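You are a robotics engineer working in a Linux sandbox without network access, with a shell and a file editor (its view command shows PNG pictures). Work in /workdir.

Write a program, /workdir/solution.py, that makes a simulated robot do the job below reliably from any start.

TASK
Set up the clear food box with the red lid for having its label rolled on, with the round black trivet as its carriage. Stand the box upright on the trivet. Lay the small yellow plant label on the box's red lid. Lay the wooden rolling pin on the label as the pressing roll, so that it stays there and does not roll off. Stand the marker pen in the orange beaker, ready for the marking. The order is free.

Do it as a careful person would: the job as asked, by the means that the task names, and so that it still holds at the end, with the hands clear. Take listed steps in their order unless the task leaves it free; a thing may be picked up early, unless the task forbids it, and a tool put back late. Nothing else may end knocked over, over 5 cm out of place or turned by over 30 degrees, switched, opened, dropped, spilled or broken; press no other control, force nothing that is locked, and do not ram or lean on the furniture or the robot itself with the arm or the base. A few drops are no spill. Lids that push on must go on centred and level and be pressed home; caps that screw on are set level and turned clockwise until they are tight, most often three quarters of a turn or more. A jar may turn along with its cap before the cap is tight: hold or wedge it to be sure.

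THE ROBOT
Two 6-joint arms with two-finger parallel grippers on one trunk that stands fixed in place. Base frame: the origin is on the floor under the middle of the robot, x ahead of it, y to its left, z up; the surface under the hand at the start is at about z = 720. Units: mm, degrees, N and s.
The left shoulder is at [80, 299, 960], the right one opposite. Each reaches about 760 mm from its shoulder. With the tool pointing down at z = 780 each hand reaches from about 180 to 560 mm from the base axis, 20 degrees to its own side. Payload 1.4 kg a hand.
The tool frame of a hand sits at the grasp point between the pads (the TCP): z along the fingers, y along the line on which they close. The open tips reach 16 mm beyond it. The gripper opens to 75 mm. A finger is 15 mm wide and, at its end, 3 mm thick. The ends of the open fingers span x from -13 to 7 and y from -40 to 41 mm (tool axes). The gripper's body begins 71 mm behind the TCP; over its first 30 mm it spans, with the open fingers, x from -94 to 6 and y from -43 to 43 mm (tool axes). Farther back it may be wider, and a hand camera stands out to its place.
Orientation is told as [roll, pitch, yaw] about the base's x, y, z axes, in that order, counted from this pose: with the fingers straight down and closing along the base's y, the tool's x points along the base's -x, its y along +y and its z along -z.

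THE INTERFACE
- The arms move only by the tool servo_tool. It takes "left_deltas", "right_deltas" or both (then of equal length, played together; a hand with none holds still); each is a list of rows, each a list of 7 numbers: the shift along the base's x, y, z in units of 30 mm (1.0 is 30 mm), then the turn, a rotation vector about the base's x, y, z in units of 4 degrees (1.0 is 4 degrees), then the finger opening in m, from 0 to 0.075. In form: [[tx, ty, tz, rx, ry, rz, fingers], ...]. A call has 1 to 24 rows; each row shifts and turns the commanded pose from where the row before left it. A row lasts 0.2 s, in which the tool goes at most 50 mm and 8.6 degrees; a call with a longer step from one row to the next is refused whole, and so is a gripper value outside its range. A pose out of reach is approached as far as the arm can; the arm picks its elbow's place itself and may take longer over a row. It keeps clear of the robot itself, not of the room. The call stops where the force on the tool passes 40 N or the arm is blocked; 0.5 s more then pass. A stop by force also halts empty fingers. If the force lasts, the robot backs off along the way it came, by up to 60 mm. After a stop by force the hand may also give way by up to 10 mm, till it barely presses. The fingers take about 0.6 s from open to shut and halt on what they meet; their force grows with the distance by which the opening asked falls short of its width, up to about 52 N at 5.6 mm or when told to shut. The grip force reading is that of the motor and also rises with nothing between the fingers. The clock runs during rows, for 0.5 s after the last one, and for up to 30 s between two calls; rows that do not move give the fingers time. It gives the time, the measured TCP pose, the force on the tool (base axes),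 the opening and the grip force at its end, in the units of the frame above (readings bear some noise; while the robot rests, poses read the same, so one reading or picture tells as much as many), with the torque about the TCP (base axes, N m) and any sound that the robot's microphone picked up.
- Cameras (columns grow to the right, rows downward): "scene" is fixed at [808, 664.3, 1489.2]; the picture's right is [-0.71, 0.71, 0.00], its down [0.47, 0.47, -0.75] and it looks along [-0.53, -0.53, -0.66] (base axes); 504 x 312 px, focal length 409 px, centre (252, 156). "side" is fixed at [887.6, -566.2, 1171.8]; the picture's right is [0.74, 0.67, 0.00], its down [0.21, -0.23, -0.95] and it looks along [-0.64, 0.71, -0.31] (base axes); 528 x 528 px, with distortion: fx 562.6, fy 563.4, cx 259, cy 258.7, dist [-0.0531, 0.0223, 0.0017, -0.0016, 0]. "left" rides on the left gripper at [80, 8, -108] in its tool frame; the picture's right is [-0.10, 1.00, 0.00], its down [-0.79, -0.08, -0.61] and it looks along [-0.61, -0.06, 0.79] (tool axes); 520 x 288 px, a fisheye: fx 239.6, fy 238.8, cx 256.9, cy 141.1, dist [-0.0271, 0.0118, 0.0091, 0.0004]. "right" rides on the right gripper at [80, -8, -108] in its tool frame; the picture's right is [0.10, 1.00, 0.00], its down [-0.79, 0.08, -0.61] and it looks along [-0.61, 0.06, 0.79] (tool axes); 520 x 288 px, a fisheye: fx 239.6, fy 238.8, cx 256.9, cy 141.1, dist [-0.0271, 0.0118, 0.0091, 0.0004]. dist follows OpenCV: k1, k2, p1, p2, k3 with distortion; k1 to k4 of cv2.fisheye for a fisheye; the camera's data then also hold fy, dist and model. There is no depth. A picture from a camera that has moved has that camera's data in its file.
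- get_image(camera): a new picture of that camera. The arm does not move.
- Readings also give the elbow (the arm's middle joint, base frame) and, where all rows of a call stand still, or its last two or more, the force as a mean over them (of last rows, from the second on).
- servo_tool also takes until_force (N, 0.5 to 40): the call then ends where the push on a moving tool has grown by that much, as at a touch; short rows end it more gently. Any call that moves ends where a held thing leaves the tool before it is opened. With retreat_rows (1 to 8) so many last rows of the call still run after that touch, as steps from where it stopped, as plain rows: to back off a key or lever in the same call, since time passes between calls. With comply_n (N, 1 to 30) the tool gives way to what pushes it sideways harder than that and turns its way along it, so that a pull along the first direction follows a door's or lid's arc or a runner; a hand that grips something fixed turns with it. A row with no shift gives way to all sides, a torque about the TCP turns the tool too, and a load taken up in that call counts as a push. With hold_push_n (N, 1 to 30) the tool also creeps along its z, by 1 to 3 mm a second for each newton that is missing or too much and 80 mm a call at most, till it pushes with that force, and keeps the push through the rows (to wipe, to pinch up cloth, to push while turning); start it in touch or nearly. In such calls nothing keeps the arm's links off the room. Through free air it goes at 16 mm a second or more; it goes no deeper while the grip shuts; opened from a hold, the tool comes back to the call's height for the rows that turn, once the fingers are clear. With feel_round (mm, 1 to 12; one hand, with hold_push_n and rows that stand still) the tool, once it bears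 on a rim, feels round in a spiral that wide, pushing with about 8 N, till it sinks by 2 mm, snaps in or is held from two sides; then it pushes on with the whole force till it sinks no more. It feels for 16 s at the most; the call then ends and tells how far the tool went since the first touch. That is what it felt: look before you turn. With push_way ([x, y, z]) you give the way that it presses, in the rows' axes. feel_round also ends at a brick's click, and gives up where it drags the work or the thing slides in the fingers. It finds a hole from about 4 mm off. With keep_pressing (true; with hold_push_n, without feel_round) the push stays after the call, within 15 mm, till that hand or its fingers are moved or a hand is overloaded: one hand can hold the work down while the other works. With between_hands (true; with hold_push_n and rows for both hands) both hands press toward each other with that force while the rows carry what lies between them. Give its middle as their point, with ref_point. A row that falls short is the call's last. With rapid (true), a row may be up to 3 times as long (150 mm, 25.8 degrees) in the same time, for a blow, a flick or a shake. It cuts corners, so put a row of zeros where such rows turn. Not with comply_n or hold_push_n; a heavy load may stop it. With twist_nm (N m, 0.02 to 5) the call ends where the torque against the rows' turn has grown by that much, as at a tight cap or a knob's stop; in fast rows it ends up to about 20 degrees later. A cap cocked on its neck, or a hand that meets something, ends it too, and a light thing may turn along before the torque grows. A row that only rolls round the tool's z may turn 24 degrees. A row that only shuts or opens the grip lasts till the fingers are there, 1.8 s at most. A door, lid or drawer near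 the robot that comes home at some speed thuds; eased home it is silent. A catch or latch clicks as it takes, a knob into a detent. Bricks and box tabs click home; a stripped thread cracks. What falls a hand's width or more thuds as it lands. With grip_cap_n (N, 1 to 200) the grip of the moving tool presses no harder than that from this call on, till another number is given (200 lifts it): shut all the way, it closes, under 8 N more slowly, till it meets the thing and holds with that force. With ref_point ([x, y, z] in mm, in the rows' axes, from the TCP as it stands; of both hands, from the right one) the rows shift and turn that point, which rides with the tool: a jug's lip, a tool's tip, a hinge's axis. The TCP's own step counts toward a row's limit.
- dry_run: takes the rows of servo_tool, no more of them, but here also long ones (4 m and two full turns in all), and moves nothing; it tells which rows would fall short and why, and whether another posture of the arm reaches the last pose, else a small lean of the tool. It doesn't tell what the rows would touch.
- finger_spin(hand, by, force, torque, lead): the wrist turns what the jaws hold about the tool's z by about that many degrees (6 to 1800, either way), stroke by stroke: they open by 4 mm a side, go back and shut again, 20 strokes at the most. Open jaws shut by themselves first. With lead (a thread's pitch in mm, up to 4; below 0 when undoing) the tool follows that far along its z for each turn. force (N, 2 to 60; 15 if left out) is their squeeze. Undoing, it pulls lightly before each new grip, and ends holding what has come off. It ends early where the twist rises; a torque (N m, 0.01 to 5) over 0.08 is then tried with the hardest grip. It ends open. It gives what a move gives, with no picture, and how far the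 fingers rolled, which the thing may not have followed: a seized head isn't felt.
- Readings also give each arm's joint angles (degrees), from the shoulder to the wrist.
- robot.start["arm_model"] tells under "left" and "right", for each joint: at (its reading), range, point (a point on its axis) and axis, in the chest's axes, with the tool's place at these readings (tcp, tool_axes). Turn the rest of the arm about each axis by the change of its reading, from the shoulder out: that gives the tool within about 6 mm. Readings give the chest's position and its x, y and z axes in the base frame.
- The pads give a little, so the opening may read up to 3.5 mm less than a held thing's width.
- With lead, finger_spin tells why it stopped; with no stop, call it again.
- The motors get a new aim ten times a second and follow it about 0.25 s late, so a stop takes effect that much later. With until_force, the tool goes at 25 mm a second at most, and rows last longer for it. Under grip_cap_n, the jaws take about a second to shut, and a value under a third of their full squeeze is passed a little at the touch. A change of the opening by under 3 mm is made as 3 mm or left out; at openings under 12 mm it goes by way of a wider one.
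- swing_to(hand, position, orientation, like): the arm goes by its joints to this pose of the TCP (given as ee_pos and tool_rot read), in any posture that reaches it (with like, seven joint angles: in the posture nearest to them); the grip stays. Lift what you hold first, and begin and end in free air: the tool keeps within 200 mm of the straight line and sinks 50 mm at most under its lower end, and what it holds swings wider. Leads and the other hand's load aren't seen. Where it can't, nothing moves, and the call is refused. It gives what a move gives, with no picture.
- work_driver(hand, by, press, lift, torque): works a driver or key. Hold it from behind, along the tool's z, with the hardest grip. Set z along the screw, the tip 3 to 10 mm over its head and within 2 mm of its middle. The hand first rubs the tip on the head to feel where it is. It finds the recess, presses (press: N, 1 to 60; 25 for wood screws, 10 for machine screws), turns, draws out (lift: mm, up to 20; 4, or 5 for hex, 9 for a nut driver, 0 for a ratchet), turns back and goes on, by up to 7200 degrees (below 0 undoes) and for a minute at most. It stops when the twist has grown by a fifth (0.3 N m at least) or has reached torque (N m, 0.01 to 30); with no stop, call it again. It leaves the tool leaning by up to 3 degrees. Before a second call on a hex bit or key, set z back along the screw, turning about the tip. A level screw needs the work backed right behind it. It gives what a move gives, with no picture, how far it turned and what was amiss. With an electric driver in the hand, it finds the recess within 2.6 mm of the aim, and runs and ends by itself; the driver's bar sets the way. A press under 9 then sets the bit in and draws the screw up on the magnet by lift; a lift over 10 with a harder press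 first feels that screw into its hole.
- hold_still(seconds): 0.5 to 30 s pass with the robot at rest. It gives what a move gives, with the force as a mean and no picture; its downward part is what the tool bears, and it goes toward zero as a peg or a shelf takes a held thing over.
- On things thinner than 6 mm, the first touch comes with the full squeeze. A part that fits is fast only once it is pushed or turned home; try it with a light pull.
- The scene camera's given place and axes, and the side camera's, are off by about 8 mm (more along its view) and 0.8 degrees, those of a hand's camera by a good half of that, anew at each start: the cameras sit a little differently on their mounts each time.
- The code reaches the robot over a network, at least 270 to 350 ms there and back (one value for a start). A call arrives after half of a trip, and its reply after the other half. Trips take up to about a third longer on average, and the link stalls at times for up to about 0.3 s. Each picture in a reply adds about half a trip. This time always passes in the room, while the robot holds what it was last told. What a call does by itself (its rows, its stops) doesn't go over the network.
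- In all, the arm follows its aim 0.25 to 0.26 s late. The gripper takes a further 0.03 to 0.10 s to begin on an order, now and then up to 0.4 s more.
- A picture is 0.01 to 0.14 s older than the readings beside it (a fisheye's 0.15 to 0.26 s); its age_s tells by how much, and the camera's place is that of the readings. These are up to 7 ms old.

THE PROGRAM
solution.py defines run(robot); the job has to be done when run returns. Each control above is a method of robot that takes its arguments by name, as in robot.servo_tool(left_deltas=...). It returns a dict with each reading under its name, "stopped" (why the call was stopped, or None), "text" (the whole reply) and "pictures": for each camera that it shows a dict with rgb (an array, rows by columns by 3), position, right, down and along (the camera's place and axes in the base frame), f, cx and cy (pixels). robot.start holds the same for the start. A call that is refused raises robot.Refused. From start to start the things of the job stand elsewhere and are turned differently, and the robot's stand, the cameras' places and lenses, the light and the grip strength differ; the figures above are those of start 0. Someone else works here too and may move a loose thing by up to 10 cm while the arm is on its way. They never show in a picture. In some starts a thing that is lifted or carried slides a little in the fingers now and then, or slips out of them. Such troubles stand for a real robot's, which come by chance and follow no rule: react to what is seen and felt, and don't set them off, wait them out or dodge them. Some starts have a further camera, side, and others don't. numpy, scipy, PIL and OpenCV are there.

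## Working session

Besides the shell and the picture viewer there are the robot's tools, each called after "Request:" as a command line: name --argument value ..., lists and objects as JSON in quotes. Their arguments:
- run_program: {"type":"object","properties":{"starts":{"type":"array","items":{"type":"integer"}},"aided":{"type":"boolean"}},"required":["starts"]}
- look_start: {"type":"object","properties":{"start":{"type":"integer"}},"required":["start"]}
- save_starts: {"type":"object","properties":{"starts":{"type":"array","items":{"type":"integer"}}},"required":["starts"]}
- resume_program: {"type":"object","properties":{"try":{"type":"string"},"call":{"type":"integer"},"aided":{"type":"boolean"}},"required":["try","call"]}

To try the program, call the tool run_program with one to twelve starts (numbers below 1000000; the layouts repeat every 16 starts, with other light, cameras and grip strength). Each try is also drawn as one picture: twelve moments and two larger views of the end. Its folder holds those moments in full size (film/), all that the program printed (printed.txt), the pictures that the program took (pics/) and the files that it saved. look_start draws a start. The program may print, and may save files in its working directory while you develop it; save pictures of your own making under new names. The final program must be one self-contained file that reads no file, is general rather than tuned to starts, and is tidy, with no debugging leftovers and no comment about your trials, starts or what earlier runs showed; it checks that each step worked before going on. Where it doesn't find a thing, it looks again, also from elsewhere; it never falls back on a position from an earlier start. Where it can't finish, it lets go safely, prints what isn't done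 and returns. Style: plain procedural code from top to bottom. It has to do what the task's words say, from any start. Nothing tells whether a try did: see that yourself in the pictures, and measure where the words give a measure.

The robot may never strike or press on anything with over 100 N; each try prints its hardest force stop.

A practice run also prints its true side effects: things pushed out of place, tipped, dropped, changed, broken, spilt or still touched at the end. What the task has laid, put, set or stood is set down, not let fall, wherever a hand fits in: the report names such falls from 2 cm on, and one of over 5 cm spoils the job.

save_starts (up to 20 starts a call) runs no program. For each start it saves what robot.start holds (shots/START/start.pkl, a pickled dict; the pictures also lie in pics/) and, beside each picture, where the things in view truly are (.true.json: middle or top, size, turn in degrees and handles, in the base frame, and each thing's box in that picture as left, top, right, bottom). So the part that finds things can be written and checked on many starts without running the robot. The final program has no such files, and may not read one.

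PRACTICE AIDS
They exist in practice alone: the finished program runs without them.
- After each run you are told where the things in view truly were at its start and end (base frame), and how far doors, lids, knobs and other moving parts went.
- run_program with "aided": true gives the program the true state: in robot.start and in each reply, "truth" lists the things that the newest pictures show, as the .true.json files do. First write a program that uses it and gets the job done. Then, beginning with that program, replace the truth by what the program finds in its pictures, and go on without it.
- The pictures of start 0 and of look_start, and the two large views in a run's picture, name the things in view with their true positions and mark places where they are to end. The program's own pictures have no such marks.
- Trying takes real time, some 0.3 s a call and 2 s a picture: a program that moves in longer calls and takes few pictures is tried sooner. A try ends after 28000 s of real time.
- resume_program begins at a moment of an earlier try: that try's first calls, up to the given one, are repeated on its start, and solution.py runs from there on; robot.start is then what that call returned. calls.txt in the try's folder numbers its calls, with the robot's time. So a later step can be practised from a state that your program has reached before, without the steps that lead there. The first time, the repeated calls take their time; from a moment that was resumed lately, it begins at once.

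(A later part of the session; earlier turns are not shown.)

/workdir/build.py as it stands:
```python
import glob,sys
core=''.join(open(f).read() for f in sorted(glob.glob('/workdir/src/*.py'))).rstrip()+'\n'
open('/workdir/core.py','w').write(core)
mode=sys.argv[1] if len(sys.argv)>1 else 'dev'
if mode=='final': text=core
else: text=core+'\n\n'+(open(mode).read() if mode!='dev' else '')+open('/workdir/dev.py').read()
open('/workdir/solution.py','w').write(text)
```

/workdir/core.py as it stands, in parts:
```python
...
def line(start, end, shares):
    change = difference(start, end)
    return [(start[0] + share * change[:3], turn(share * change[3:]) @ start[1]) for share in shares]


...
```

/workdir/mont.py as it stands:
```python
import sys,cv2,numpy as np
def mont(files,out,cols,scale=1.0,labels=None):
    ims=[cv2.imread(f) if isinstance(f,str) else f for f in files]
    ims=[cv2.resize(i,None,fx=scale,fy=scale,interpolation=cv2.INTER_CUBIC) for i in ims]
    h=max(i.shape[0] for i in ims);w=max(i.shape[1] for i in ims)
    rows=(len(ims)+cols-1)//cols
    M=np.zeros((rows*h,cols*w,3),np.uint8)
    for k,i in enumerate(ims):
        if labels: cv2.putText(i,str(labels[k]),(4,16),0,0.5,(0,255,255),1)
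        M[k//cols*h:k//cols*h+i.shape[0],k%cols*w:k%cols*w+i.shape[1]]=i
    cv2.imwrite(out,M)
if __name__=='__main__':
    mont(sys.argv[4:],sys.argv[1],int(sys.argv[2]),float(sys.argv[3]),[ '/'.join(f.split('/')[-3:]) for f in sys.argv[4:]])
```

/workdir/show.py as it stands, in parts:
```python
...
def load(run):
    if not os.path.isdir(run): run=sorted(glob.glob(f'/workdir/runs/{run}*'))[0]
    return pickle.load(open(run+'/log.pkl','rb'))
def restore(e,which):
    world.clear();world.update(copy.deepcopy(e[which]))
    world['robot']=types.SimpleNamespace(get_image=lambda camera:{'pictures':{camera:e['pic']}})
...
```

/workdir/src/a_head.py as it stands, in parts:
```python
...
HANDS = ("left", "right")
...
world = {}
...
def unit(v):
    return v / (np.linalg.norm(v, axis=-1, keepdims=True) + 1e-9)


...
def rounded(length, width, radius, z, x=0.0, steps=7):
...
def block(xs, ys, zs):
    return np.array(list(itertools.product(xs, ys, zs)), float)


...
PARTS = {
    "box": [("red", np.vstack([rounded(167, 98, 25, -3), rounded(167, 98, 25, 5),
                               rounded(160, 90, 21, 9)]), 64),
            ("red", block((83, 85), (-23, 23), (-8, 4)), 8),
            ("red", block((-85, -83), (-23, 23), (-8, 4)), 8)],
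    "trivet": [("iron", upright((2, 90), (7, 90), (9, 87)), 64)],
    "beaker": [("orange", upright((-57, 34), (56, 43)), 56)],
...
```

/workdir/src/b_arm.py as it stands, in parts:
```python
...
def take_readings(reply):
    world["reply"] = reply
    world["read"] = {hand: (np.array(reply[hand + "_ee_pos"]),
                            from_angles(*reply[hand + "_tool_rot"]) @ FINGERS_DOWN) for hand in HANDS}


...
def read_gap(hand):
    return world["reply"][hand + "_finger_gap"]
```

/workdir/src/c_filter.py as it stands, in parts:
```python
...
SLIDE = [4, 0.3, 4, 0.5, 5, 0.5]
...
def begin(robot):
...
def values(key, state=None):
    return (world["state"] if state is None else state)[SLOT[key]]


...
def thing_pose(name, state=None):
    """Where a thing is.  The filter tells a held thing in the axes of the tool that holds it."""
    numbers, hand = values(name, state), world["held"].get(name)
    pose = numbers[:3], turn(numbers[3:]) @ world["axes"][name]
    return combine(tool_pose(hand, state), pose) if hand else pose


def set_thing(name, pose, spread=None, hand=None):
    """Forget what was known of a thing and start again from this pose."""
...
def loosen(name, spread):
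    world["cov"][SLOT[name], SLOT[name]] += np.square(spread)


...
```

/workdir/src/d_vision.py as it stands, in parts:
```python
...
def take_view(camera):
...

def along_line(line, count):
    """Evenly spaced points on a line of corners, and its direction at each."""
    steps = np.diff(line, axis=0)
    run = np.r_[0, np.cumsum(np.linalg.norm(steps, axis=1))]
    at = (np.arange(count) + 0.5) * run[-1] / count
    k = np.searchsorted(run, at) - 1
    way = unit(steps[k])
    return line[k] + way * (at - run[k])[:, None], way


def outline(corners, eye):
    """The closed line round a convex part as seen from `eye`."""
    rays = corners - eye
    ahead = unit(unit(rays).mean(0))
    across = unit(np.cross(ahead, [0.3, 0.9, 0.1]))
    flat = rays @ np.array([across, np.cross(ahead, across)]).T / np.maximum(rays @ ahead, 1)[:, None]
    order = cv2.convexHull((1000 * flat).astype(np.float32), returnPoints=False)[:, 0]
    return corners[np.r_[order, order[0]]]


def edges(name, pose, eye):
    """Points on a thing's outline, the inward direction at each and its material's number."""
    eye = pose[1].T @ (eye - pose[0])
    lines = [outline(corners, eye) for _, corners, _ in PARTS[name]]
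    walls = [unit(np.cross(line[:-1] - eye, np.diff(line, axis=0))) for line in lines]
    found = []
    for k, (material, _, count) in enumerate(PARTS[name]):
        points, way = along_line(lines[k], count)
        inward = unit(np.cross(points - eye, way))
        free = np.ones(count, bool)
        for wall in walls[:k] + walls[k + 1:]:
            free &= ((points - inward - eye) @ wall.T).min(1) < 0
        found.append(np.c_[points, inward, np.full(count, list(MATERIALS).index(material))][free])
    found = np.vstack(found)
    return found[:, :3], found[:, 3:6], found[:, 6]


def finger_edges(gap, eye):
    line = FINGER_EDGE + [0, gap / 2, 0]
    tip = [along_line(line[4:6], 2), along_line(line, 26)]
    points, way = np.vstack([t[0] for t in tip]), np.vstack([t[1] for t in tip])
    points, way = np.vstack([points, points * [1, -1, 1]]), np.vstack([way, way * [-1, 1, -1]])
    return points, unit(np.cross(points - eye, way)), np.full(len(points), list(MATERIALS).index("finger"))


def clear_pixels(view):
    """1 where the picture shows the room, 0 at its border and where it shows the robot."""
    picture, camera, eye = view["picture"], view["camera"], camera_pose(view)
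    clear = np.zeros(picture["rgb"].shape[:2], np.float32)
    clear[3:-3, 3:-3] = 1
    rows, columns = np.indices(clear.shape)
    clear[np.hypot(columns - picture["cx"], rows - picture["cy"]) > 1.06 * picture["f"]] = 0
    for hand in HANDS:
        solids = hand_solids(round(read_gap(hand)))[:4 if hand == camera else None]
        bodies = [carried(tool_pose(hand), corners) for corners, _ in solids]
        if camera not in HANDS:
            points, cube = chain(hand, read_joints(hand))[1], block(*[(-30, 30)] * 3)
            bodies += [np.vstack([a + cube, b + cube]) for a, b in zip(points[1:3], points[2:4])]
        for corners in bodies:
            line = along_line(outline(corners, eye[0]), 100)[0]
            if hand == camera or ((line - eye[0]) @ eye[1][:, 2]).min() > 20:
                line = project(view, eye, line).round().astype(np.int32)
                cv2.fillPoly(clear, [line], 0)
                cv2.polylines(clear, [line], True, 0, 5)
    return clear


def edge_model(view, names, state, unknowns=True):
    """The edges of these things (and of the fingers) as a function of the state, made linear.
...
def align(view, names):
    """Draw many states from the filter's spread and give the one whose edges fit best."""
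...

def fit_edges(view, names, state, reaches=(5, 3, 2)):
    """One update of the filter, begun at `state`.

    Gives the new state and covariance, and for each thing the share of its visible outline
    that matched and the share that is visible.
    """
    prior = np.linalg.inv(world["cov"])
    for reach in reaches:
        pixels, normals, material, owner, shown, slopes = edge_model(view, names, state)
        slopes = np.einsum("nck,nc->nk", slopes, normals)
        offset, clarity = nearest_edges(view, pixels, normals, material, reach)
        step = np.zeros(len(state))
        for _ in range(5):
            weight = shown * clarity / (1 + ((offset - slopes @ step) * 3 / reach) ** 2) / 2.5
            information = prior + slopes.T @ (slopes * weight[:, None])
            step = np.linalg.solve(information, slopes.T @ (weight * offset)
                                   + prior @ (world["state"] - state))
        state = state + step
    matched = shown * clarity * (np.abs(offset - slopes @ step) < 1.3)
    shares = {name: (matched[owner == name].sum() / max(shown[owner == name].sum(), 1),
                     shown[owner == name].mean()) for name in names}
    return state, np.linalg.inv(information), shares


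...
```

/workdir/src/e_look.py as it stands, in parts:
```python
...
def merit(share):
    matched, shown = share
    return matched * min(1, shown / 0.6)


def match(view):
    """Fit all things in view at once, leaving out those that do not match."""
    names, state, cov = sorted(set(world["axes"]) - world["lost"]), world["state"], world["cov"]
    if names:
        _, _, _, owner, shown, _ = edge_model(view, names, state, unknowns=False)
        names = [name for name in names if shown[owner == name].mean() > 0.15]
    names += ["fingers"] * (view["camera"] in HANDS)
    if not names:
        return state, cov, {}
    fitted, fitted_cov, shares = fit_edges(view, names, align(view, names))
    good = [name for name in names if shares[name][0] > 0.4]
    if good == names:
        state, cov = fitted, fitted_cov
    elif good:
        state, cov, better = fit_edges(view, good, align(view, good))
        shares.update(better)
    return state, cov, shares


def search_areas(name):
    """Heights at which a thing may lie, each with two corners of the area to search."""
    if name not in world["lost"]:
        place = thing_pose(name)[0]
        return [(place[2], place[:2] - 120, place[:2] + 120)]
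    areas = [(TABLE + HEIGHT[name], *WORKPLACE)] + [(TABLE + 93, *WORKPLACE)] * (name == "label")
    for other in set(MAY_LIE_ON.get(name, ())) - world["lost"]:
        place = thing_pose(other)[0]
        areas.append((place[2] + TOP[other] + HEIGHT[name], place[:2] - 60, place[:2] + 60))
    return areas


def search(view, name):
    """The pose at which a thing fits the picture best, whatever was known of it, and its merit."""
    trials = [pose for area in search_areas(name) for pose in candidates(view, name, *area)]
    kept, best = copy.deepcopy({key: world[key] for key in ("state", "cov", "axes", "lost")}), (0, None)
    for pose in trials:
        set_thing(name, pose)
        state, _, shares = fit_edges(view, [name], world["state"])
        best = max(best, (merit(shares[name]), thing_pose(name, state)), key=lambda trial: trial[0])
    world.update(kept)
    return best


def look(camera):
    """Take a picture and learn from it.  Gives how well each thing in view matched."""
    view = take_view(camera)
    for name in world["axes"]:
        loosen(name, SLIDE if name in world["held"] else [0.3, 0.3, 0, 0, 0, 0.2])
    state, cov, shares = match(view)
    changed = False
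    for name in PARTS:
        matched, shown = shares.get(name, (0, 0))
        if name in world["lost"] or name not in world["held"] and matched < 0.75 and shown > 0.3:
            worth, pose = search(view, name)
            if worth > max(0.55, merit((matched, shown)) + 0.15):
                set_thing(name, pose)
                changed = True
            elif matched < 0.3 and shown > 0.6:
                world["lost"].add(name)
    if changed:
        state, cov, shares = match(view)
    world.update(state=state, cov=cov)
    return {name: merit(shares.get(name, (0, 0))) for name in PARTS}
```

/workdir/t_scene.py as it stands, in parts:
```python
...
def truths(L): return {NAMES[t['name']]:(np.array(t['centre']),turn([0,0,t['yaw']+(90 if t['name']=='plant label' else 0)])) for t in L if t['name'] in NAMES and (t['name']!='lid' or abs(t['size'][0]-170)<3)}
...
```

View /workdir/v/a.png

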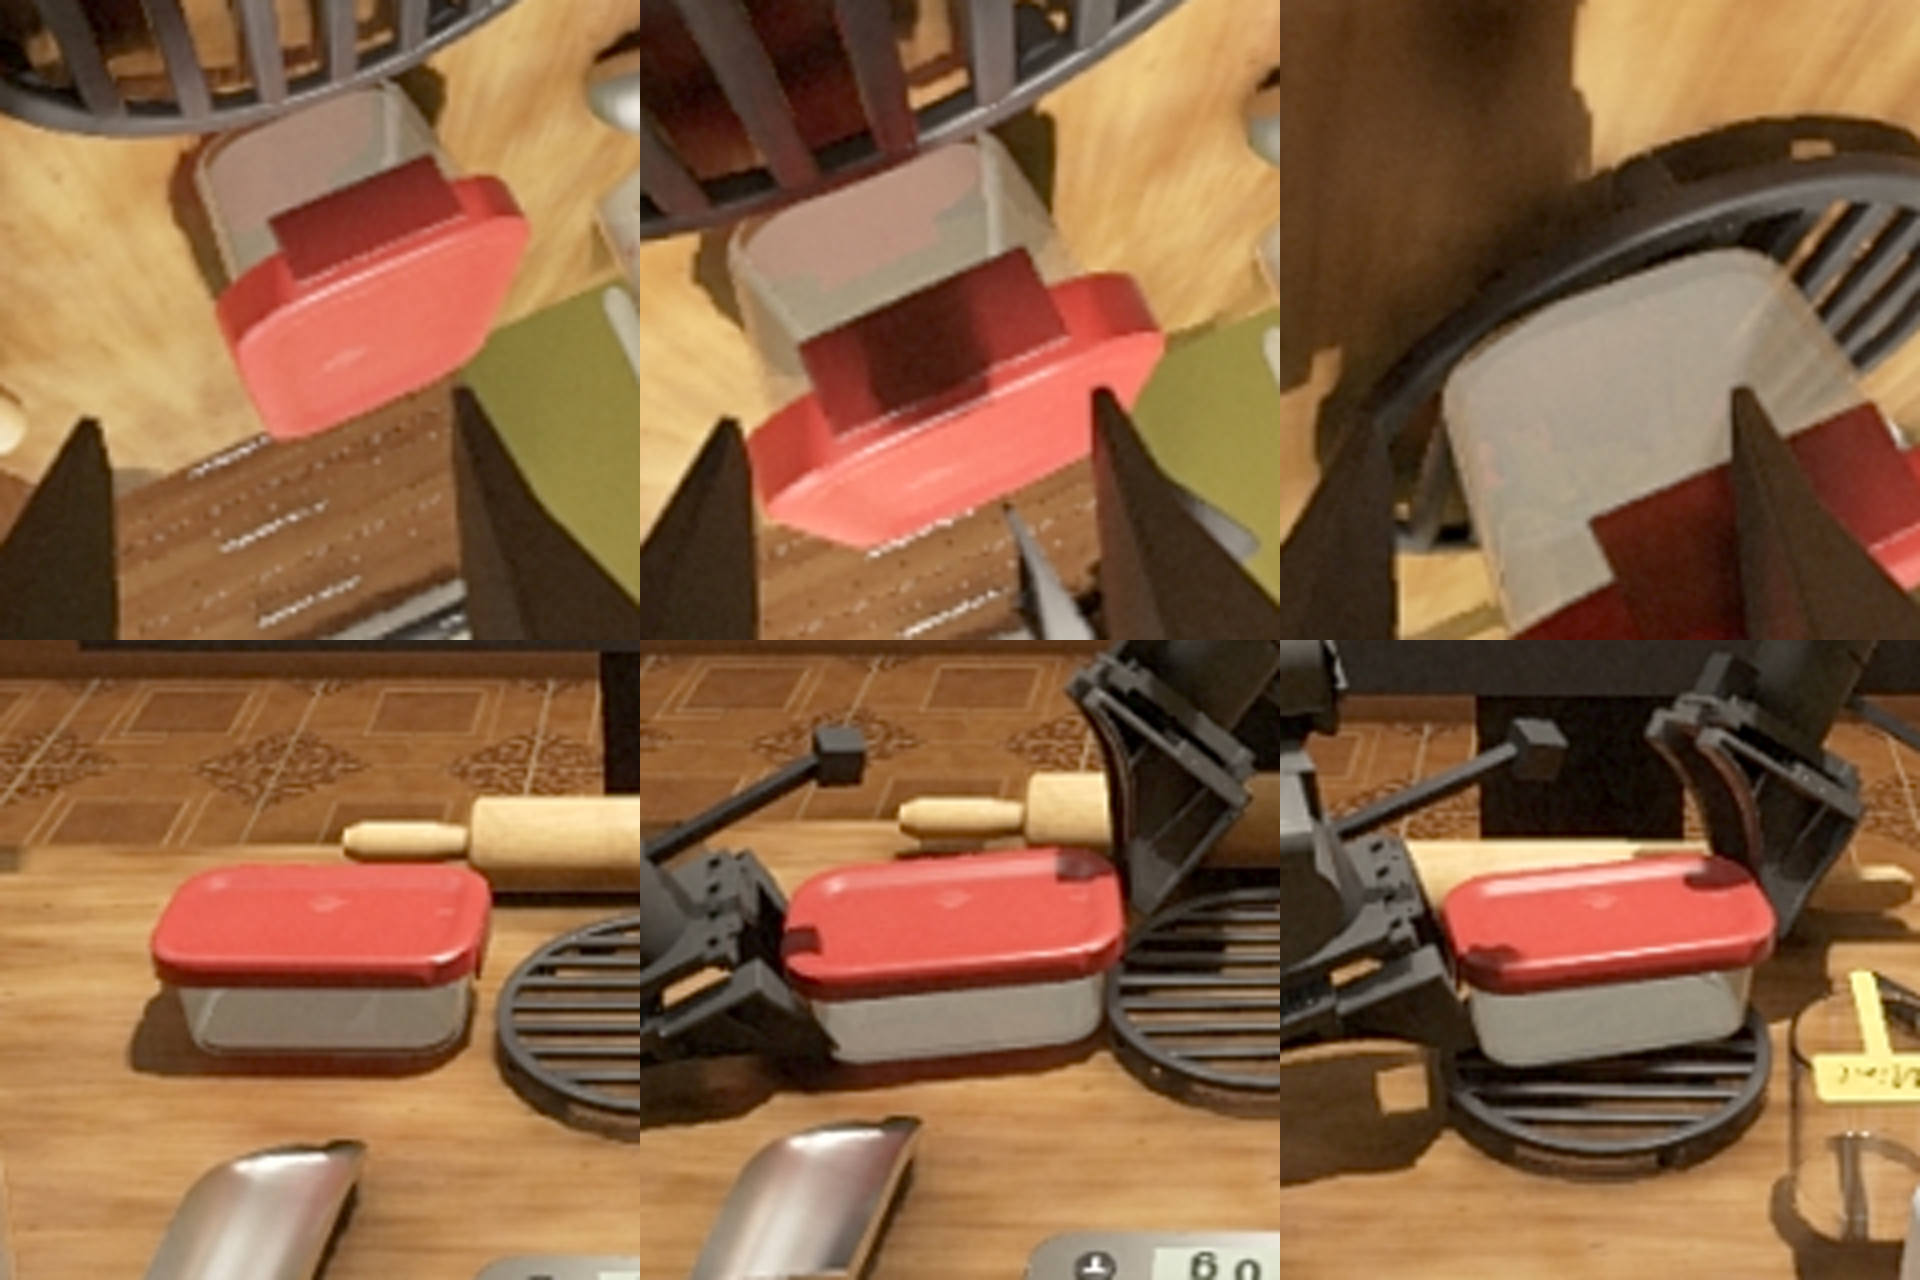

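```bash
cd /workdir && python3 - <<'E'
a=open('src/d_vision.py').read()
def rep(x,y):
    global a
    assert a.count(x)==1,x
    a=a.replace(x,y)
i=a.index('def along_line');j=a.index('def outline')
a=a[:i]+'''def along_line(line, count, eye):
    """Points on a line of corners that look evenly spaced from the eye, and its direction at each."""
    steps, ranges = np.diff(line, axis=0), np.linalg.norm(line - eye, axis=1)
    run = np.r_[0, np.cumsum(np.linalg.norm(np.diff(unit(line - eye), axis=0), axis=1))]
    at = (np.arange(count) + 0.5) * run[-1] / count
    k = np.searchsorted(run, at) - 1
    before, after = (at - run[k]) * ranges[k], (run[k + 1] - at) * ranges[k + 1]
    return line[k] + steps[k] * (before / (before + after))[:, None], unit(steps[k])


'''+a[j:]
rep('along_line(lines[k], count)','along_line(lines[k], count, eye)')
rep('[along_line(line[4:6], 2), along_line(line, 26)]','[along_line(line[4:6], 2, eye), along_line(line, 30, eye)]')
rep('along_line(outline(corners, eye[0]), 100)','along_line(outline(corners, eye[0]), 100, eye[0])')
rep('reaches=(5, 3, 2)','reaches=(6, 4, 3, 2)')
open('src/d_vision.py','w').write(a)
a=open('src/e_look.py').read()
i=a.index('def match');j=a.index('def search_areas')
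a=a[:i]+'''def remembered():
    return copy.deepcopy({key: world[key] for key in ("state", "cov", "axes", "lost")})


def match(view, names):
    """Update the filter with those of these things that are in view and match.  Gives their shares."""
    if names:
        _, _, _, owner, shown, _ = edge_model(view, names, world["state"], unknowns=False)
        names = [name for name in names if shown[owner == name].mean() > 0.15]
    names = names + ["fingers"] * (view["camera"] in HANDS)
    if not names:
        return {}
    state, cov, shares = fit_edges(view, names, align(view, names))
    good = [name for name in names if shares[name][0] > 0.4]
    if good and good != names:
        state, cov, better = fit_edges(view, good, align(view, good))
        shares.update(better)
    if good:
        world.update(state=state, cov=cov)
    return shares


'''+a[j:]
rep('''copy.deepcopy({key: world[key] for key in ("state", "cov", "axes", "lost")}), (0, None)''','remembered(), (0, None)')
i=a.index('def look')
a=a[:i]+'''def look(camera):
    """Take a picture and learn from it.  Gives how well each thing matched."""
    view, known = take_view(camera), sorted(set(PARTS) - world["lost"])
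    for name in known:
        loosen(name, SLIDE if name in world["held"] else [0.3, 0.3, 0, 0, 0, 0.2])
    before, found = remembered(), {}
    shares = match(view, known)
    for name in PARTS:
        matched, shown = shares.get(name, (0, 0))
        if name not in known or name not in world["held"] and matched < 0.75 and shown > 0.3:
            worth, pose = search(view, name)
            if worth > max(0.55, merit((matched, shown)) + 0.2):
                found[name] = pose
            elif matched < 0.3 and shown > 0.6:
                world["lost"].add(name)
    if any(shares.get(name, (0, 0))[0] > 0.4 for name in found):
        world.update(before)
        shares = match(view, [name for name in known if name not in found])
    for name, pose in found.items():
        set_thing(name, pose)
        world["state"], world["cov"], share = fit_edges(view, [name], world["state"])
        shares.update(share)
    return {name: merit(shares.get(name, (0, 0))) for name in PARTS}


'''
open('src/e_look.py','w').write(a)
a=open('src/a_head.py').read()
i=a.index('    "box": [("red"');j=a.index('    "trivet": [("iron"')
a=a[:i]+'''    "box": [("red", np.vstack([rounded(168, 97, 25, -7), rounded(168, 97, 25, 5),
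                               rounded(160, 90, 21, 9)]), 64),
            ("red", block((83, 85), (-24, 24), (-17, 4)), 16),
            ("red", block((-85, -83), (-24, 24), (-17, 4)), 16)],
'''+a[j:]
open('src/a_head.py','w').write(a)
E
python3 build.py x_box.py
cat > replay3.py <<'E'
from show import *
import time
from t_scene import truths
def one(s):
    L=pickle.load(open(f'runs/003_start{s}/log.pkl','rb'));cur={}
    begin(types.SimpleNamespace(start=L['start'],get_image=lambda camera:{'pictures':{camera:cur['pic']}}));out=[];LOG=[]
    snap=lambda:copy.deepcopy({k:v for k,v in world.items() if k!='robot'})
    for k,e in enumerate(L['log']):
        cur['pic']=e['pic'];take_readings(e['read']);t=time.time();b=snap();o=look(e['cam']);T=truths(e['truth'])
        LOG.append(dict(n=k,cam=e['cam'],pic=e['pic'],before=b,after=snap(),truth=T,out=o,args=((),{})))
        out.append(f"{s} #{k} {e['cam']} {e['tag']} {time.time()-t:.1f}s "+' '.join(n+':LOST' if n in world['lost'] else f"{n}:{o[n]:.2f}{np.round(thing_pose(n)[0]-T[n][0]).astype(int)[:2] if n in T else ''}" for n in PARTS if o[n] or n in world['lost']))
    os.makedirs(f'runs/r3_{s}',exist_ok=True);pickle.dump(LOG,open(f'runs/r3_{s}/log.pkl','wb'))
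    return '\n'.join(out)
from multiprocessing import Pool
cv2.setNumThreads(1)
for o in Pool(2).imap(one,(2,5,8)): print(o)
E
python3 replay3.py
```

```text
2 #0 scene  10.4s box:0.83[-7 14] trivet:0.95[-4 11] beaker:0.98[ 0 14] label:0.92[-2 12] pen:0.85[-3 15] pin:0.84[-6 15]
2 #1 left  0.4s trivet:0.93[-5  1] beaker:0.60[-2  1] label:1.00[-3  0] pen:0.97[-3  0] pin:0.91[-6  3]
2 #2 right  0.3s box:0.91[-8  4] trivet:0.91[-7  0] pin:0.78[-6  2]
2 #3 left pen 0.4s box:0.95[-10   3] trivet:0.82[-8  1] beaker:0.77[-7  1] label:1.00[-7  1] pen:0.93[-7  1] pin:0.96[-9  3]
2 #4 left pen 0.3s trivet:0.76[-9  1] beaker:0.59[-7  0] label:0.27[-7  0] pen:0.93[-7  0]
2 #5 left beaker 0.5s trivet:0.70[-8  0] beaker:0.74[-7 -1] label:0.96[-7  0] pen:0.94[-6  0]
2 #6 left label 0.3s box:0.95[-9  1] trivet:0.90[-8  0] label:0.87[-7 -1]
2 #7 left label 0.3s box:0.79[-7  0] trivet:0.74[-6 -1] label:0.77[-5 -2]
2 #8 left label 0.3s trivet:0.58[-7 -2] beaker:0.30[-5 -2] label:0.90[-6 -2]
2 #9 left trivet 0.4s box:0.93[-8  0] trivet:0.52[-7 -1] label:1.00[-6 -1] pin:0.31[-7 -1]
2 #10 left trivet 0.8s box:0.88[-6 -2] trivet:0.85[-6 -3] label:0.98[-5 -3] pin:0.36[-6 -2]
2 #11 left trivet 0.3s box:0.62[-7 -2] trivet:0.76[-6 -3] pin:0.49[-6 -2]
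2 #12 left trivet 1.1s box:0.61[-6 -2] trivet:0.79[-6 -3] pin:0.61[-4 -7]
2 #13 left lid 0.9s box:0.50[-6 -2] trivet:0.73[-6 -3] pin:0.26[-5 -7]
2 #14 left pin 0.3s box:0.93[-7 -2] trivet:0.72[-6 -3] pin:0.71[-6 -3]
2 #15 left pin 0.2s pin:0.82[-6 -3]
2 #16 right lid 0.9s box:0.89[-7 -3] trivet:0.87[-7 -4] label:0.97[-5 -3] pen:0.85[-5 -3] pin:0.51[-6 -4]
2 #17 right lid 0.5s box:0.82[-8 -3] trivet:0.87[-7 -4] beaker:0.86[-5 -4] label:0.95[-5 -4] pen:0.93[-5 -4] pin:0.48[-7 -4]
2 #18 right lid 0.5s box:0.78[-8 -3] trivet:0.84[-7 -4] beaker:0.47[-5 -3] label:0.99[-6 -4] pen:0.89[-5 -4] pin:0.30[-7 -4]
2 #19 right lid 1.0s box:0.71[-8 -3] pin:0.59[-7 -3]
2 #20 right lid 0.3s box:0.82[-8 -3] trivet:0.43[-7 -4]
2 #21 right trivet 0.4s trivet:0.75[-7 -4] beaker:0.92[-5 -3] label:0.79[-6 -4] pen:0.96[-5 -4] pin:0.34[-7 -3]
2 #22 right trivet 1.3s box:0.07[-8 -4] trivet:LOST beaker:LOST label:0.00[-6 -4] pen:0.70[19 43] pin:0.05[-7 -3]
2 #23 right pin 1.8s box:0.59[-97  12] trivet:LOST beaker:LOST pen:0.77[-79 -82] pin:0.06[-7 -3]
2 #24 right pin 1.7s trivet:0.85[-8 -3] beaker:LOST label:0.54[-6 -5] pen:0.01[-78 -84] pin:0.51[-8 -3]
5 #0 scene  9.9s box:0.97[  3 -15] trivet:0.95[  2 -13] beaker:0.77[  0 -11] label:0.99[ -1 -11] pen:0.96[  1 -11] pin:0.65[ -1 -16]
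5 #1 left  0.4s trivet:0.93[ 4 -8] beaker:0.93[ 3 -6] label:1.00[ 3 -6] pen:0.97[ 3 -7] pin:0.75[ 2 -9]
5 #2 right  0.5s box:0.77[ 2 -3] trivet:0.98[ 2 -3] beaker:0.56[ 2 -2] label:0.97[ 2 -2] pen:0.95[ 3 -2] pin:0.92[ 1 -3]
5 #3 left pen 0.4s box:0.88[-2 -1] trivet:0.92[-2 -1] beaker:0.73[-1  0] label:0.65[-1  1] pen:0.99[0 1] pin:0.86[-2 -1]
5 #4 left pen 0.3s box:0.75[-2 -1] trivet:0.91[-2 -1] beaker:0.47[-1  0] pen:0.97[0 0]
5 #5 left beaker 0.7s box:0.98[-2 -1] trivet:0.86[-2 -1] beaker:0.83[-2  0] label:0.99[-1  0]
5 #6 left label 0.4s box:0.99[-2 -1] trivet:0.96[-2 -1] beaker:0.86[-3  0] label:0.81[-1  1] pin:0.31[-2 -1]
5 #7 left label 0.5s box:0.98[-2 -1] trivet:0.92[-2 -1] beaker:0.73[-3  0] label:0.89[-1  1]
5 #8 left label 0.3s box:0.54[-2 -1] trivet:0.68[-2 -1] beaker:0.77[-3  0] label:0.83[-2  1]
5 #9 left trivet 0.4s box:0.95[-2 -1] trivet:0.48[-2 -1] label:0.57[-1  1] pin:0.32[-2 -1]
5 #10 left trivet 0.4s box:0.90[-2 -1] trivet:0.75[-2 -1] label:0.70[-1  1] pin:0.38[-2 -2]
5 #11 left trivet 0.8s box:0.65[-2 -1] trivet:0.83[-2 -1] pin:0.45[-2 -1]
5 #12 left trivet 0.4s box:0.90[-2 -1] trivet:0.78[-2 -1] label:0.29[-1  0] pin:0.54[-1 -2]
5 #13 left lid 0.3s box:0.80[-2 -1] trivet:0.69[-2 -1] pin:0.25[-1 -2]
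5 #14 left pin 0.9s box:0.97[-2 -1] trivet:0.88[-2 -1] pin:0.44[-2 -2]
5 #15 left pin 0.3s box:0.63[-2 -1] trivet:0.41[-2 -1] pin:0.82[-2 -1]
5 #16 right lid 0.6s box:0.92[-3 -1] trivet:0.96[-2 -1] beaker:0.65[-3 -1] label:0.96[-2  0] pen:0.97[0 0] pin:0.38[-2 -2]
5 #17 right lid 0.5s box:0.99[-3 -1] trivet:0.94[-3 -1] beaker:0.83[-3 -1] label:0.97[-2 -1] pen:1.00[0 0] pin:0.42[-3 -2]
5 #18 right lid 0.5s box:0.91[-4 -1] trivet:0.96[-3 -2] beaker:0.67[-3 -1] label:0.97[-2 -1] pen:0.92[-1 -1] pin:0.30[-3 -2]
5 #19 right lid 0.3s box:0.97[-4 -1] pin:0.83[-3 -2]
5 #20 right lid 0.3s box:0.90[-4 -1] trivet:0.49[-3 -2]
5 #21 right trivet 0.4s box:0.38[-4 -1] trivet:0.91[-3 -1] label:0.64[-2 -1] pen:0.99[-1 -1] pin:0.37[-3 -2]
5 #22 right trivet 0.6s box:0.45[-4 -1] trivet:0.85[-3 -1] pen:0.89[-1 -1] pin:0.40[-3 -2]
5 #23 right pin 0.3s box:0.91[-4 -1] trivet:0.99[-3 -1] pen:0.93[-1 -1] pin:0.76[-3 -2]
5 #24 right pin 1.0s box:0.31[-5 -1] trivet:0.91[-4 -1] beaker:0.75[-3 -2] label:0.94[-2 -1] pen:0.77[-1 -1] pin:0.57[-4 -1]
8 #0 scene  10.5s box:0.96[ -4 -18] trivet:0.88[ -2 -18] beaker:0.69[ -4 -17] label:1.00[ -6 -15] pen:0.96[ -5 -19] pin:0.72[ -4 -18]
8 #1 left  0.5s trivet:0.84[  3 -13] beaker:0.65[  3 -13] label:0.90[  1 -11] pen:0.92[  4 -14] pin:0.64[  2 -13]
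8 #2 right  0.3s box:0.84[ 0 -6] trivet:0.94[ 3 -7] pin:0.84[ 4 -5]
8 #3 left pen 0.7s box:0.95[ 5 -5] trivet:0.83[ 9 -6] beaker:0.97[13 -8] pen:0.74[14 -7] pin:0.67[10 -4]
8 #4 left pen 0.6s trivet:0.36[10 -6] beaker:0.55[14 -8] label:0.69[10 -6] pen:0.83[15 -7]
8 #5 left beaker 0.5s beaker:0.86[13 -8] label:0.73[11 -6]
8 #6 left label 0.7s box:0.99[10 -8] trivet:0.58[12 -8] beaker:0.79[ 16 -10] label:0.60[14 -8]
8 #7 left label 1.3s box:0.52[11 -9] trivet:0.45[13 -8] beaker:0.65[ 17 -10] label:0.60[20 -9]
8 #8 left label 0.7s trivet:0.44[14 -9] beaker:0.62[ 18 -11] label:0.43[ 21 -10]
8 #9 left trivet 0.4s box:0.84[11 -7] trivet:0.37[15 -6] beaker:0.03[21 -9] label:0.86[23 -8]
8 #10 left trivet 1.0s box:0.87[ 18 -12] trivet:0.63[17 -8] label:0.90[ 24 -10] pin:0.22[17 -7]
8 #11 left trivet 0.9s box:0.53[ 17 -12] trivet:0.78[17 -8] pin:0.32[18 -7]
8 #12 left trivet 0.9s box:0.82[ 16 -10] trivet:0.47[17 -8] label:0.24[ 24 -10] pin:0.28[17 -7]
8 #13 left lid 0.6s box:0.50[ 15 -12] trivet:0.60[ 16 -10] pin:0.28[16 -8]
8 #14 left pin 1.8s box:0.18[16 -4] trivet:0.12[ 16 -10] pin:0.19[16 -8]
8 #15 left pin 0.9s box:0.68[14 -6] pin:0.75[17 -6]
8 #16 right lid 0.6s box:0.91[  7 -11] trivet:0.92[ 14 -14] beaker:0.71[ 20 -17] label:0.91[ 20 -15] pen:0.75[ 20 -14] pin:0.85[13 -9]
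8 #17 right lid 0.6s box:0.87[  5 -13] trivet:0.75[ 13 -16] beaker:0.63[ 19 -19] label:0.75[ 19 -17] pen:0.82[ 20 -15] pin:0.74[ 12 -11]
8 #18 right lid 0.7s box:0.93[  4 -15] trivet:0.67[ 12 -16] beaker:0.63[ 19 -20] label:0.79[ 19 -18] pen:0.86[ 20 -16] pin:0.49[ 11 -11]
8 #19 right lid 0.8s box:0.93[  3 -15] trivet:0.35[ 12 -16] pin:0.46[ 11 -11]
8 #20 right lid 0.3s box:0.93[  3 -15] trivet:0.25[ 12 -16]
8 #21 right trivet 0.7s trivet:0.96[ 12 -16] label:0.96[ 18 -19] pen:0.81[ 20 -16] pin:0.37[ 11 -11]
8 #22 right trivet 0.4s box:0.27[  4 -16] trivet:0.88[ 12 -16] pen:0.89[ 21 -16] pin:0.44[ 10 -11]
8 #23 right pin 1.1s box:0.91[  3 -17] trivet:0.93[ 11 -16] pin:0.42[ 10 -11]
8 #24 right pin 0.9s trivet:0.86[ 11 -16] beaker:0.66[ 19 -22] label:0.96[ 17 -20] pin:0.30[  9 -11]
```

```bash
cd /workdir && python3 show.py runs/r3_8 1,3,4,6,7,14 1.7 2 && cp v/show.png v/a.png && python3 show.py runs/r3_2 12,21,22,23 1.7 2; python3 - <<'E'
from show import *
for r in ('runs/r3_8','runs/r3_2'):
  for e in load(r):
    restore(e,'after');h=e['cam']
    if h in HANDS: print(e['n'],h,'mount',values(h+' mount'),'off',values(h+' offset'),'play',values(h+' play'),read_gap(h))
E
```

```text
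1 left mount [ 1.8 -3.1 -2.6  0.1 -0.1 -0. ] off [ 0.1 -1.9  0.  -2.6  1.1 -0. ] play [ 0.  -0.   0.  -0.1  0.  -0. ] 75.0
2 right mount [-6.   2.5  2.2  0.   0.  -0.1] off [-1.1  1.7 -0.1  0.3 -1.7 -0.1] play [-0.  0. -0.  0. -0. -0.] 75.0
3 left mount [ 1.9 -3.1 -2.8  0.1 -0.2 -0.1] off [ 0.6 -1.1 -0.4 -3.6  1.4  0.5] play [ 0.1  0.1  0.1  0.  -0.   0. ] 75.0
4 left mount [ 1.9 -3.1 -2.8  0.1 -0.2 -0.1] off [ 0.7 -0.9 -0.3 -3.9  1.3  0.5] play [ 0.1  0.1  0.1  0.1 -0.1 -0. ] 75.0
5 left mount [ 2.  -3.1 -2.8  0.1 -0.2 -0.1] off [ 0.7 -0.9 -0.2 -4.1  1.2  0.5] play [ 0.1  0.   0.  -0.1 -0.1 -0. ] 75.0
6 left mount [ 2.  -3.1 -2.8  0.2 -0.2 -0.1] off [ 1.  -0.5 -0.5 -3.9  1.2  0.7] play [ 0.1  0.3  0.3  0.2 -0.  -0. ] 75.0
7 left mount [ 2.  -3.1 -2.8  0.2 -0.2 -0.1] off [ 1.1 -0.9 -0.4 -4.   1.4  0.9] play [ 0.1 -0.4 -0.1  0.2 -0.  -0. ] 75.0
8 left mount [ 2.1 -3.2 -2.7  0.1 -0.3 -0.1] off [ 1.2 -0.7 -0.4 -3.8  1.4  1. ] play [ 0.1  0.3  0.5  0.8  0.1 -0.1] 40.0
9 left mount [ 2.2 -3.1 -2.7  0.2 -0.3 -0.1] off [ 0.9 -0.9 -0.  -4.6  1.2  0.5] play [ 0.1 -0.2 -0.1 -0.2 -0.1 -0. ] 75.0
10 left mount [ 2.2 -3.2 -2.6  0.1 -0.3 -0.1] off [ 1.1 -0.8  0.2 -4.8  1.2  0.8] play [ 0.   0.3  0.3  0.2 -0.   0.1] 75.0
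11 left mount [ 2.2 -3.2 -2.6  0.2 -0.3 -0.1] off [ 1.1 -0.8  0.3 -4.8  1.3  0.9] play [-0.2  0.2  0.2  0.2  0.1  0.2] 75.0
12 left mount [ 2.2 -3.1 -2.6  0.2 -0.3 -0.1] off [ 1.1 -1.2  0.9 -5.3  1.3  0.9] play [-0.1  0.1 -0.  -0.3  0.1  0.3] 75.0
13 left mount [ 2.3 -3.  -2.6  0.2 -0.4 -0.1] off [ 1.2 -1.6  2.2 -5.8  1.3  1.2] play [-0.1  0.8  0.7  0.6  0.1  0.1] 75.0
14 left mount [ 2.3 -3.  -2.6  0.2 -0.4 -0.1] off [ 1.2 -1.6  2.2 -5.8  1.4  1.2] play [-0.1  0.3  0.3  0.3  0.   0.1] 75.0
15 left mount [ 2.2 -2.9 -2.7  0.2 -0.3 -0.1] off [ 1.1 -1.   1.  -5.4  1.3  1. ] play [-0.1  0.1 -0.3 -0.5  0.1 -0. ] 75.0
16 right mount [-6.2  2.6  1.9  0.1  0.2 -0.2] off [-1.9  2.2 -2.6  2.1 -0.9  0.4] play [-0.2 -0.  -0.1 -0.1  0.3  0. ] 75.0
17 right mount [-6.2  2.6  2.   0.1  0.2 -0.2] off [-2.3  1.9 -2.5  2.3 -0.7  0.1] play [-0.2 -0.  -0.   0.   0.5 -0.1] 75.0
18 right mount [-6.2  2.6  1.9  0.1  0.2 -0.2] off [-2.5  1.7 -2.3  2.4 -0.6  0.1] play [-0.2 -0.1 -0.1  0.   0.5 -0.1] 75.0
19 right mount [-6.4  2.3  1.8  0.1  0.3 -0.3] off [-2.7  1.6 -2.2  2.3 -0.4  0.1] play [-0.2 -0.  -0.1 -0.1  0.5 -0.1] 75.0
20 right mount [-6.4  2.4  1.7  0.1  0.3 -0.3] off [-2.6  1.6 -2.2  2.3 -0.5  0.1] play [ 0.1 -0.1  0.   0.1 -0.  -0.1] 75.0
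21 right mount [-6.3  2.5  1.8  0.2  0.3 -0.3] off [-2.8  2.1 -3.   3.  -0.4 -0.3] play [-0.2  0.2  0.3  0.5  0.4 -0.4] 75.0
22 right mount [-6.3  2.6  1.8  0.2  0.2 -0.2] off [-2.9  2.1 -3.   3.1 -0.5 -0.4] play [-0.3  0.1  0.1  0.3  0.4 -0.3] 75.0
23 right mount [-6.2  2.6  1.9  0.2  0.2 -0.3] off [-3.   2.  -2.7  3.1 -0.4 -0.3] play [-0.3  0.1  0.1  0.1  0.6 -0.2] 75.0
24 right mount [-6.2  2.5  1.9  0.2  0.2 -0.3] off [-3.1  1.8 -2.3  2.9 -0.4 -0.2] play [-0.4  0.2  0.2  0.1  0.5  0.1] 75.0
1 left mount [-3.4  4.   9.9  0.   0.1 -0. ] off [-0.7  0.5 -0.2  1.2 -1.6 -1. ] play [-0.  0. -0.  0. -0. -0.] 74.9
2 right mount [ 0.6  1.1  3.2 -0.1  0.   0.1] off [-0.2  1.4  0.8  0.8  0.7  2.8] play [-0.  0.  0.  0.  0.  0.] 74.9
3 left mount [-3.5  4.  10.   0.   0.1  0. ] off [-1.   0.2  0.2  1.5 -1.4 -1.1] play [-0.   0.   0.   0.   0.1 -0. ] 74.9
4 left mount [-3.5  3.9 10.1  0.   0.1 -0. ] off [-0.8  0.2  0.2  1.5 -1.5 -1.1] play [ 0.1 -0.   0.   0.1 -0.  -0. ] 74.9
5 left mount [-3.5  4.  10.2  0.   0.1  0. ] off [-0.8  0.2  0.3  1.3 -1.6 -0.9] play [ 0.   0.1  0.  -0.1 -0.2  0.1] 74.9
6 left mount [-3.5  4.  10.2  0.   0.1  0. ] off [-0.7  0.2  0.3  1.5 -1.6 -0.9] play [-0.   0.   0.1  0.2 -0.  -0.1] 74.9
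7 left mount [-3.5  4.  10.2  0.   0.1  0. ] off [-0.6  0.5 -0.1  1.7 -1.6 -0.8] play [ 0.1  0.1  0.1  0.3 -0.  -0.2] 74.9
8 left mount [-3.5  4.  10.2  0.   0.1  0. ] off [-0.5  0.5 -0.3  1.8 -1.5 -0.6] play [ 0.1 -0.   0.1  0.3  0.1  0. ] 40.2
9 left mount [-3.5  4.  10.2  0.   0.1  0. ] off [-0.6  0.5 -0.2  1.9 -1.5 -0.6] play [-0.1  0.1  0.1  0.2  0.2 -0. ] 74.9
10 left mount [-3.4  3.9 10.2  0.   0.1  0. ] off [-0.4  0.7 -0.7  2.2 -1.4 -0.5] play [-0.1  0.   0.2  0.4  0.2  0. ] 74.9
11 left mount [-3.5  3.9 10.2  0.   0.1 -0. ] off [-0.5  0.7 -0.7  2.2 -1.4 -0.5] play [-0.2  0.1  0.1  0.1  0.4 -0. ] 74.9
12 left mount [-3.5  3.9 10.1  0.   0.1 -0. ] off [-0.4  0.8 -0.8  2.3 -1.4 -0.5] play [-0.   0.1  0.1  0.3  0.2 -0.1] 74.9
13 left mount [-3.6  3.9 10.   0.   0.2 -0. ] off [-0.5  0.8 -0.8  2.2 -1.3 -0.6] play [-0.2  0.1  0.  -0.   0.3 -0.1] 74.9
14 left mount [-3.6  4.  10.   0.1  0.2  0. ] off [-0.5  0.9 -0.8  2.2 -1.2 -0.5] play [-0.3  0.2  0.  -0.3  0.3 -0.1] 74.9
15 left mount [-3.7  4.   9.9  0.   0.2  0. ] off [-0.5  0.9 -0.8  2.2 -1.2 -0.5] play [-0.1  0.2  0.  -0.2  0.2 -0.1] 74.9
16 right mount [ 0.5  1.2  3.2 -0.1  0.1  0.2] off [-0.3  1.3 -0.8  2.3  1.6  3.1] play [-0.  -0.  -0.1 -0.   0.1  0.1] 74.9
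17 right mount [ 0.5  1.2  3.3 -0.1  0.1  0.2] off [-0.2  1.2 -0.9  2.7  1.8  3.3] play [ 0.  -0.  -0.   0.   0.2  0. ] 74.9
18 right mount [ 0.5  1.2  3.4 -0.2  0.1  0.2] off [-0.1  1.  -0.9  2.8  1.9  3.4] play [ 0.1 -0.1 -0.   0.1  0.2  0. ] 74.9
19 right mount [ 0.4  1.1  3.5 -0.2  0.1  0.2] off [-0.   0.8 -0.8  2.8  2.1  3.5] play [ 0.  -0.1  0.   0.1  0.1  0.1] 74.9
20 right mount [ 0.5  1.1  3.5 -0.2  0.1  0.2] off [-0.   0.8 -0.8  2.9  2.1  3.5] play [ 0.1 -0.   0.1  0.2  0.1 -0.1] 74.9
21 right mount [ 0.5  1.3  3.6 -0.2  0.1  0.3] off [-0.1  0.8 -0.8  3.1  2.1  3.3] play [-0.2 -0.   0.1  0.3  0.2 -0.2] 74.9
22 right mount [ 0.6  1.3  3.7 -0.2  0.1  0.3] off [-0.1  0.9 -0.8  3.1  2.1  3.3] play [-0.1  0.   0.1  0.2  0.2 -0.1] 74.9
23 right mount [ 0.6  1.3  3.7 -0.2  0.   0.3] off [-0.1  0.9 -0.8  3.1  2.1  3.3] play [-0.   0.   0.   0.1  0.  -0. ] 74.9
24 right mount [ 0.6  1.2  3.7 -0.2  0.   0.2] off [-0.2  0.7 -0.6  3.1  2.2  3.3] play [-0.2  0.  -0.  -0.   0.4 -0. ] 74.9
```

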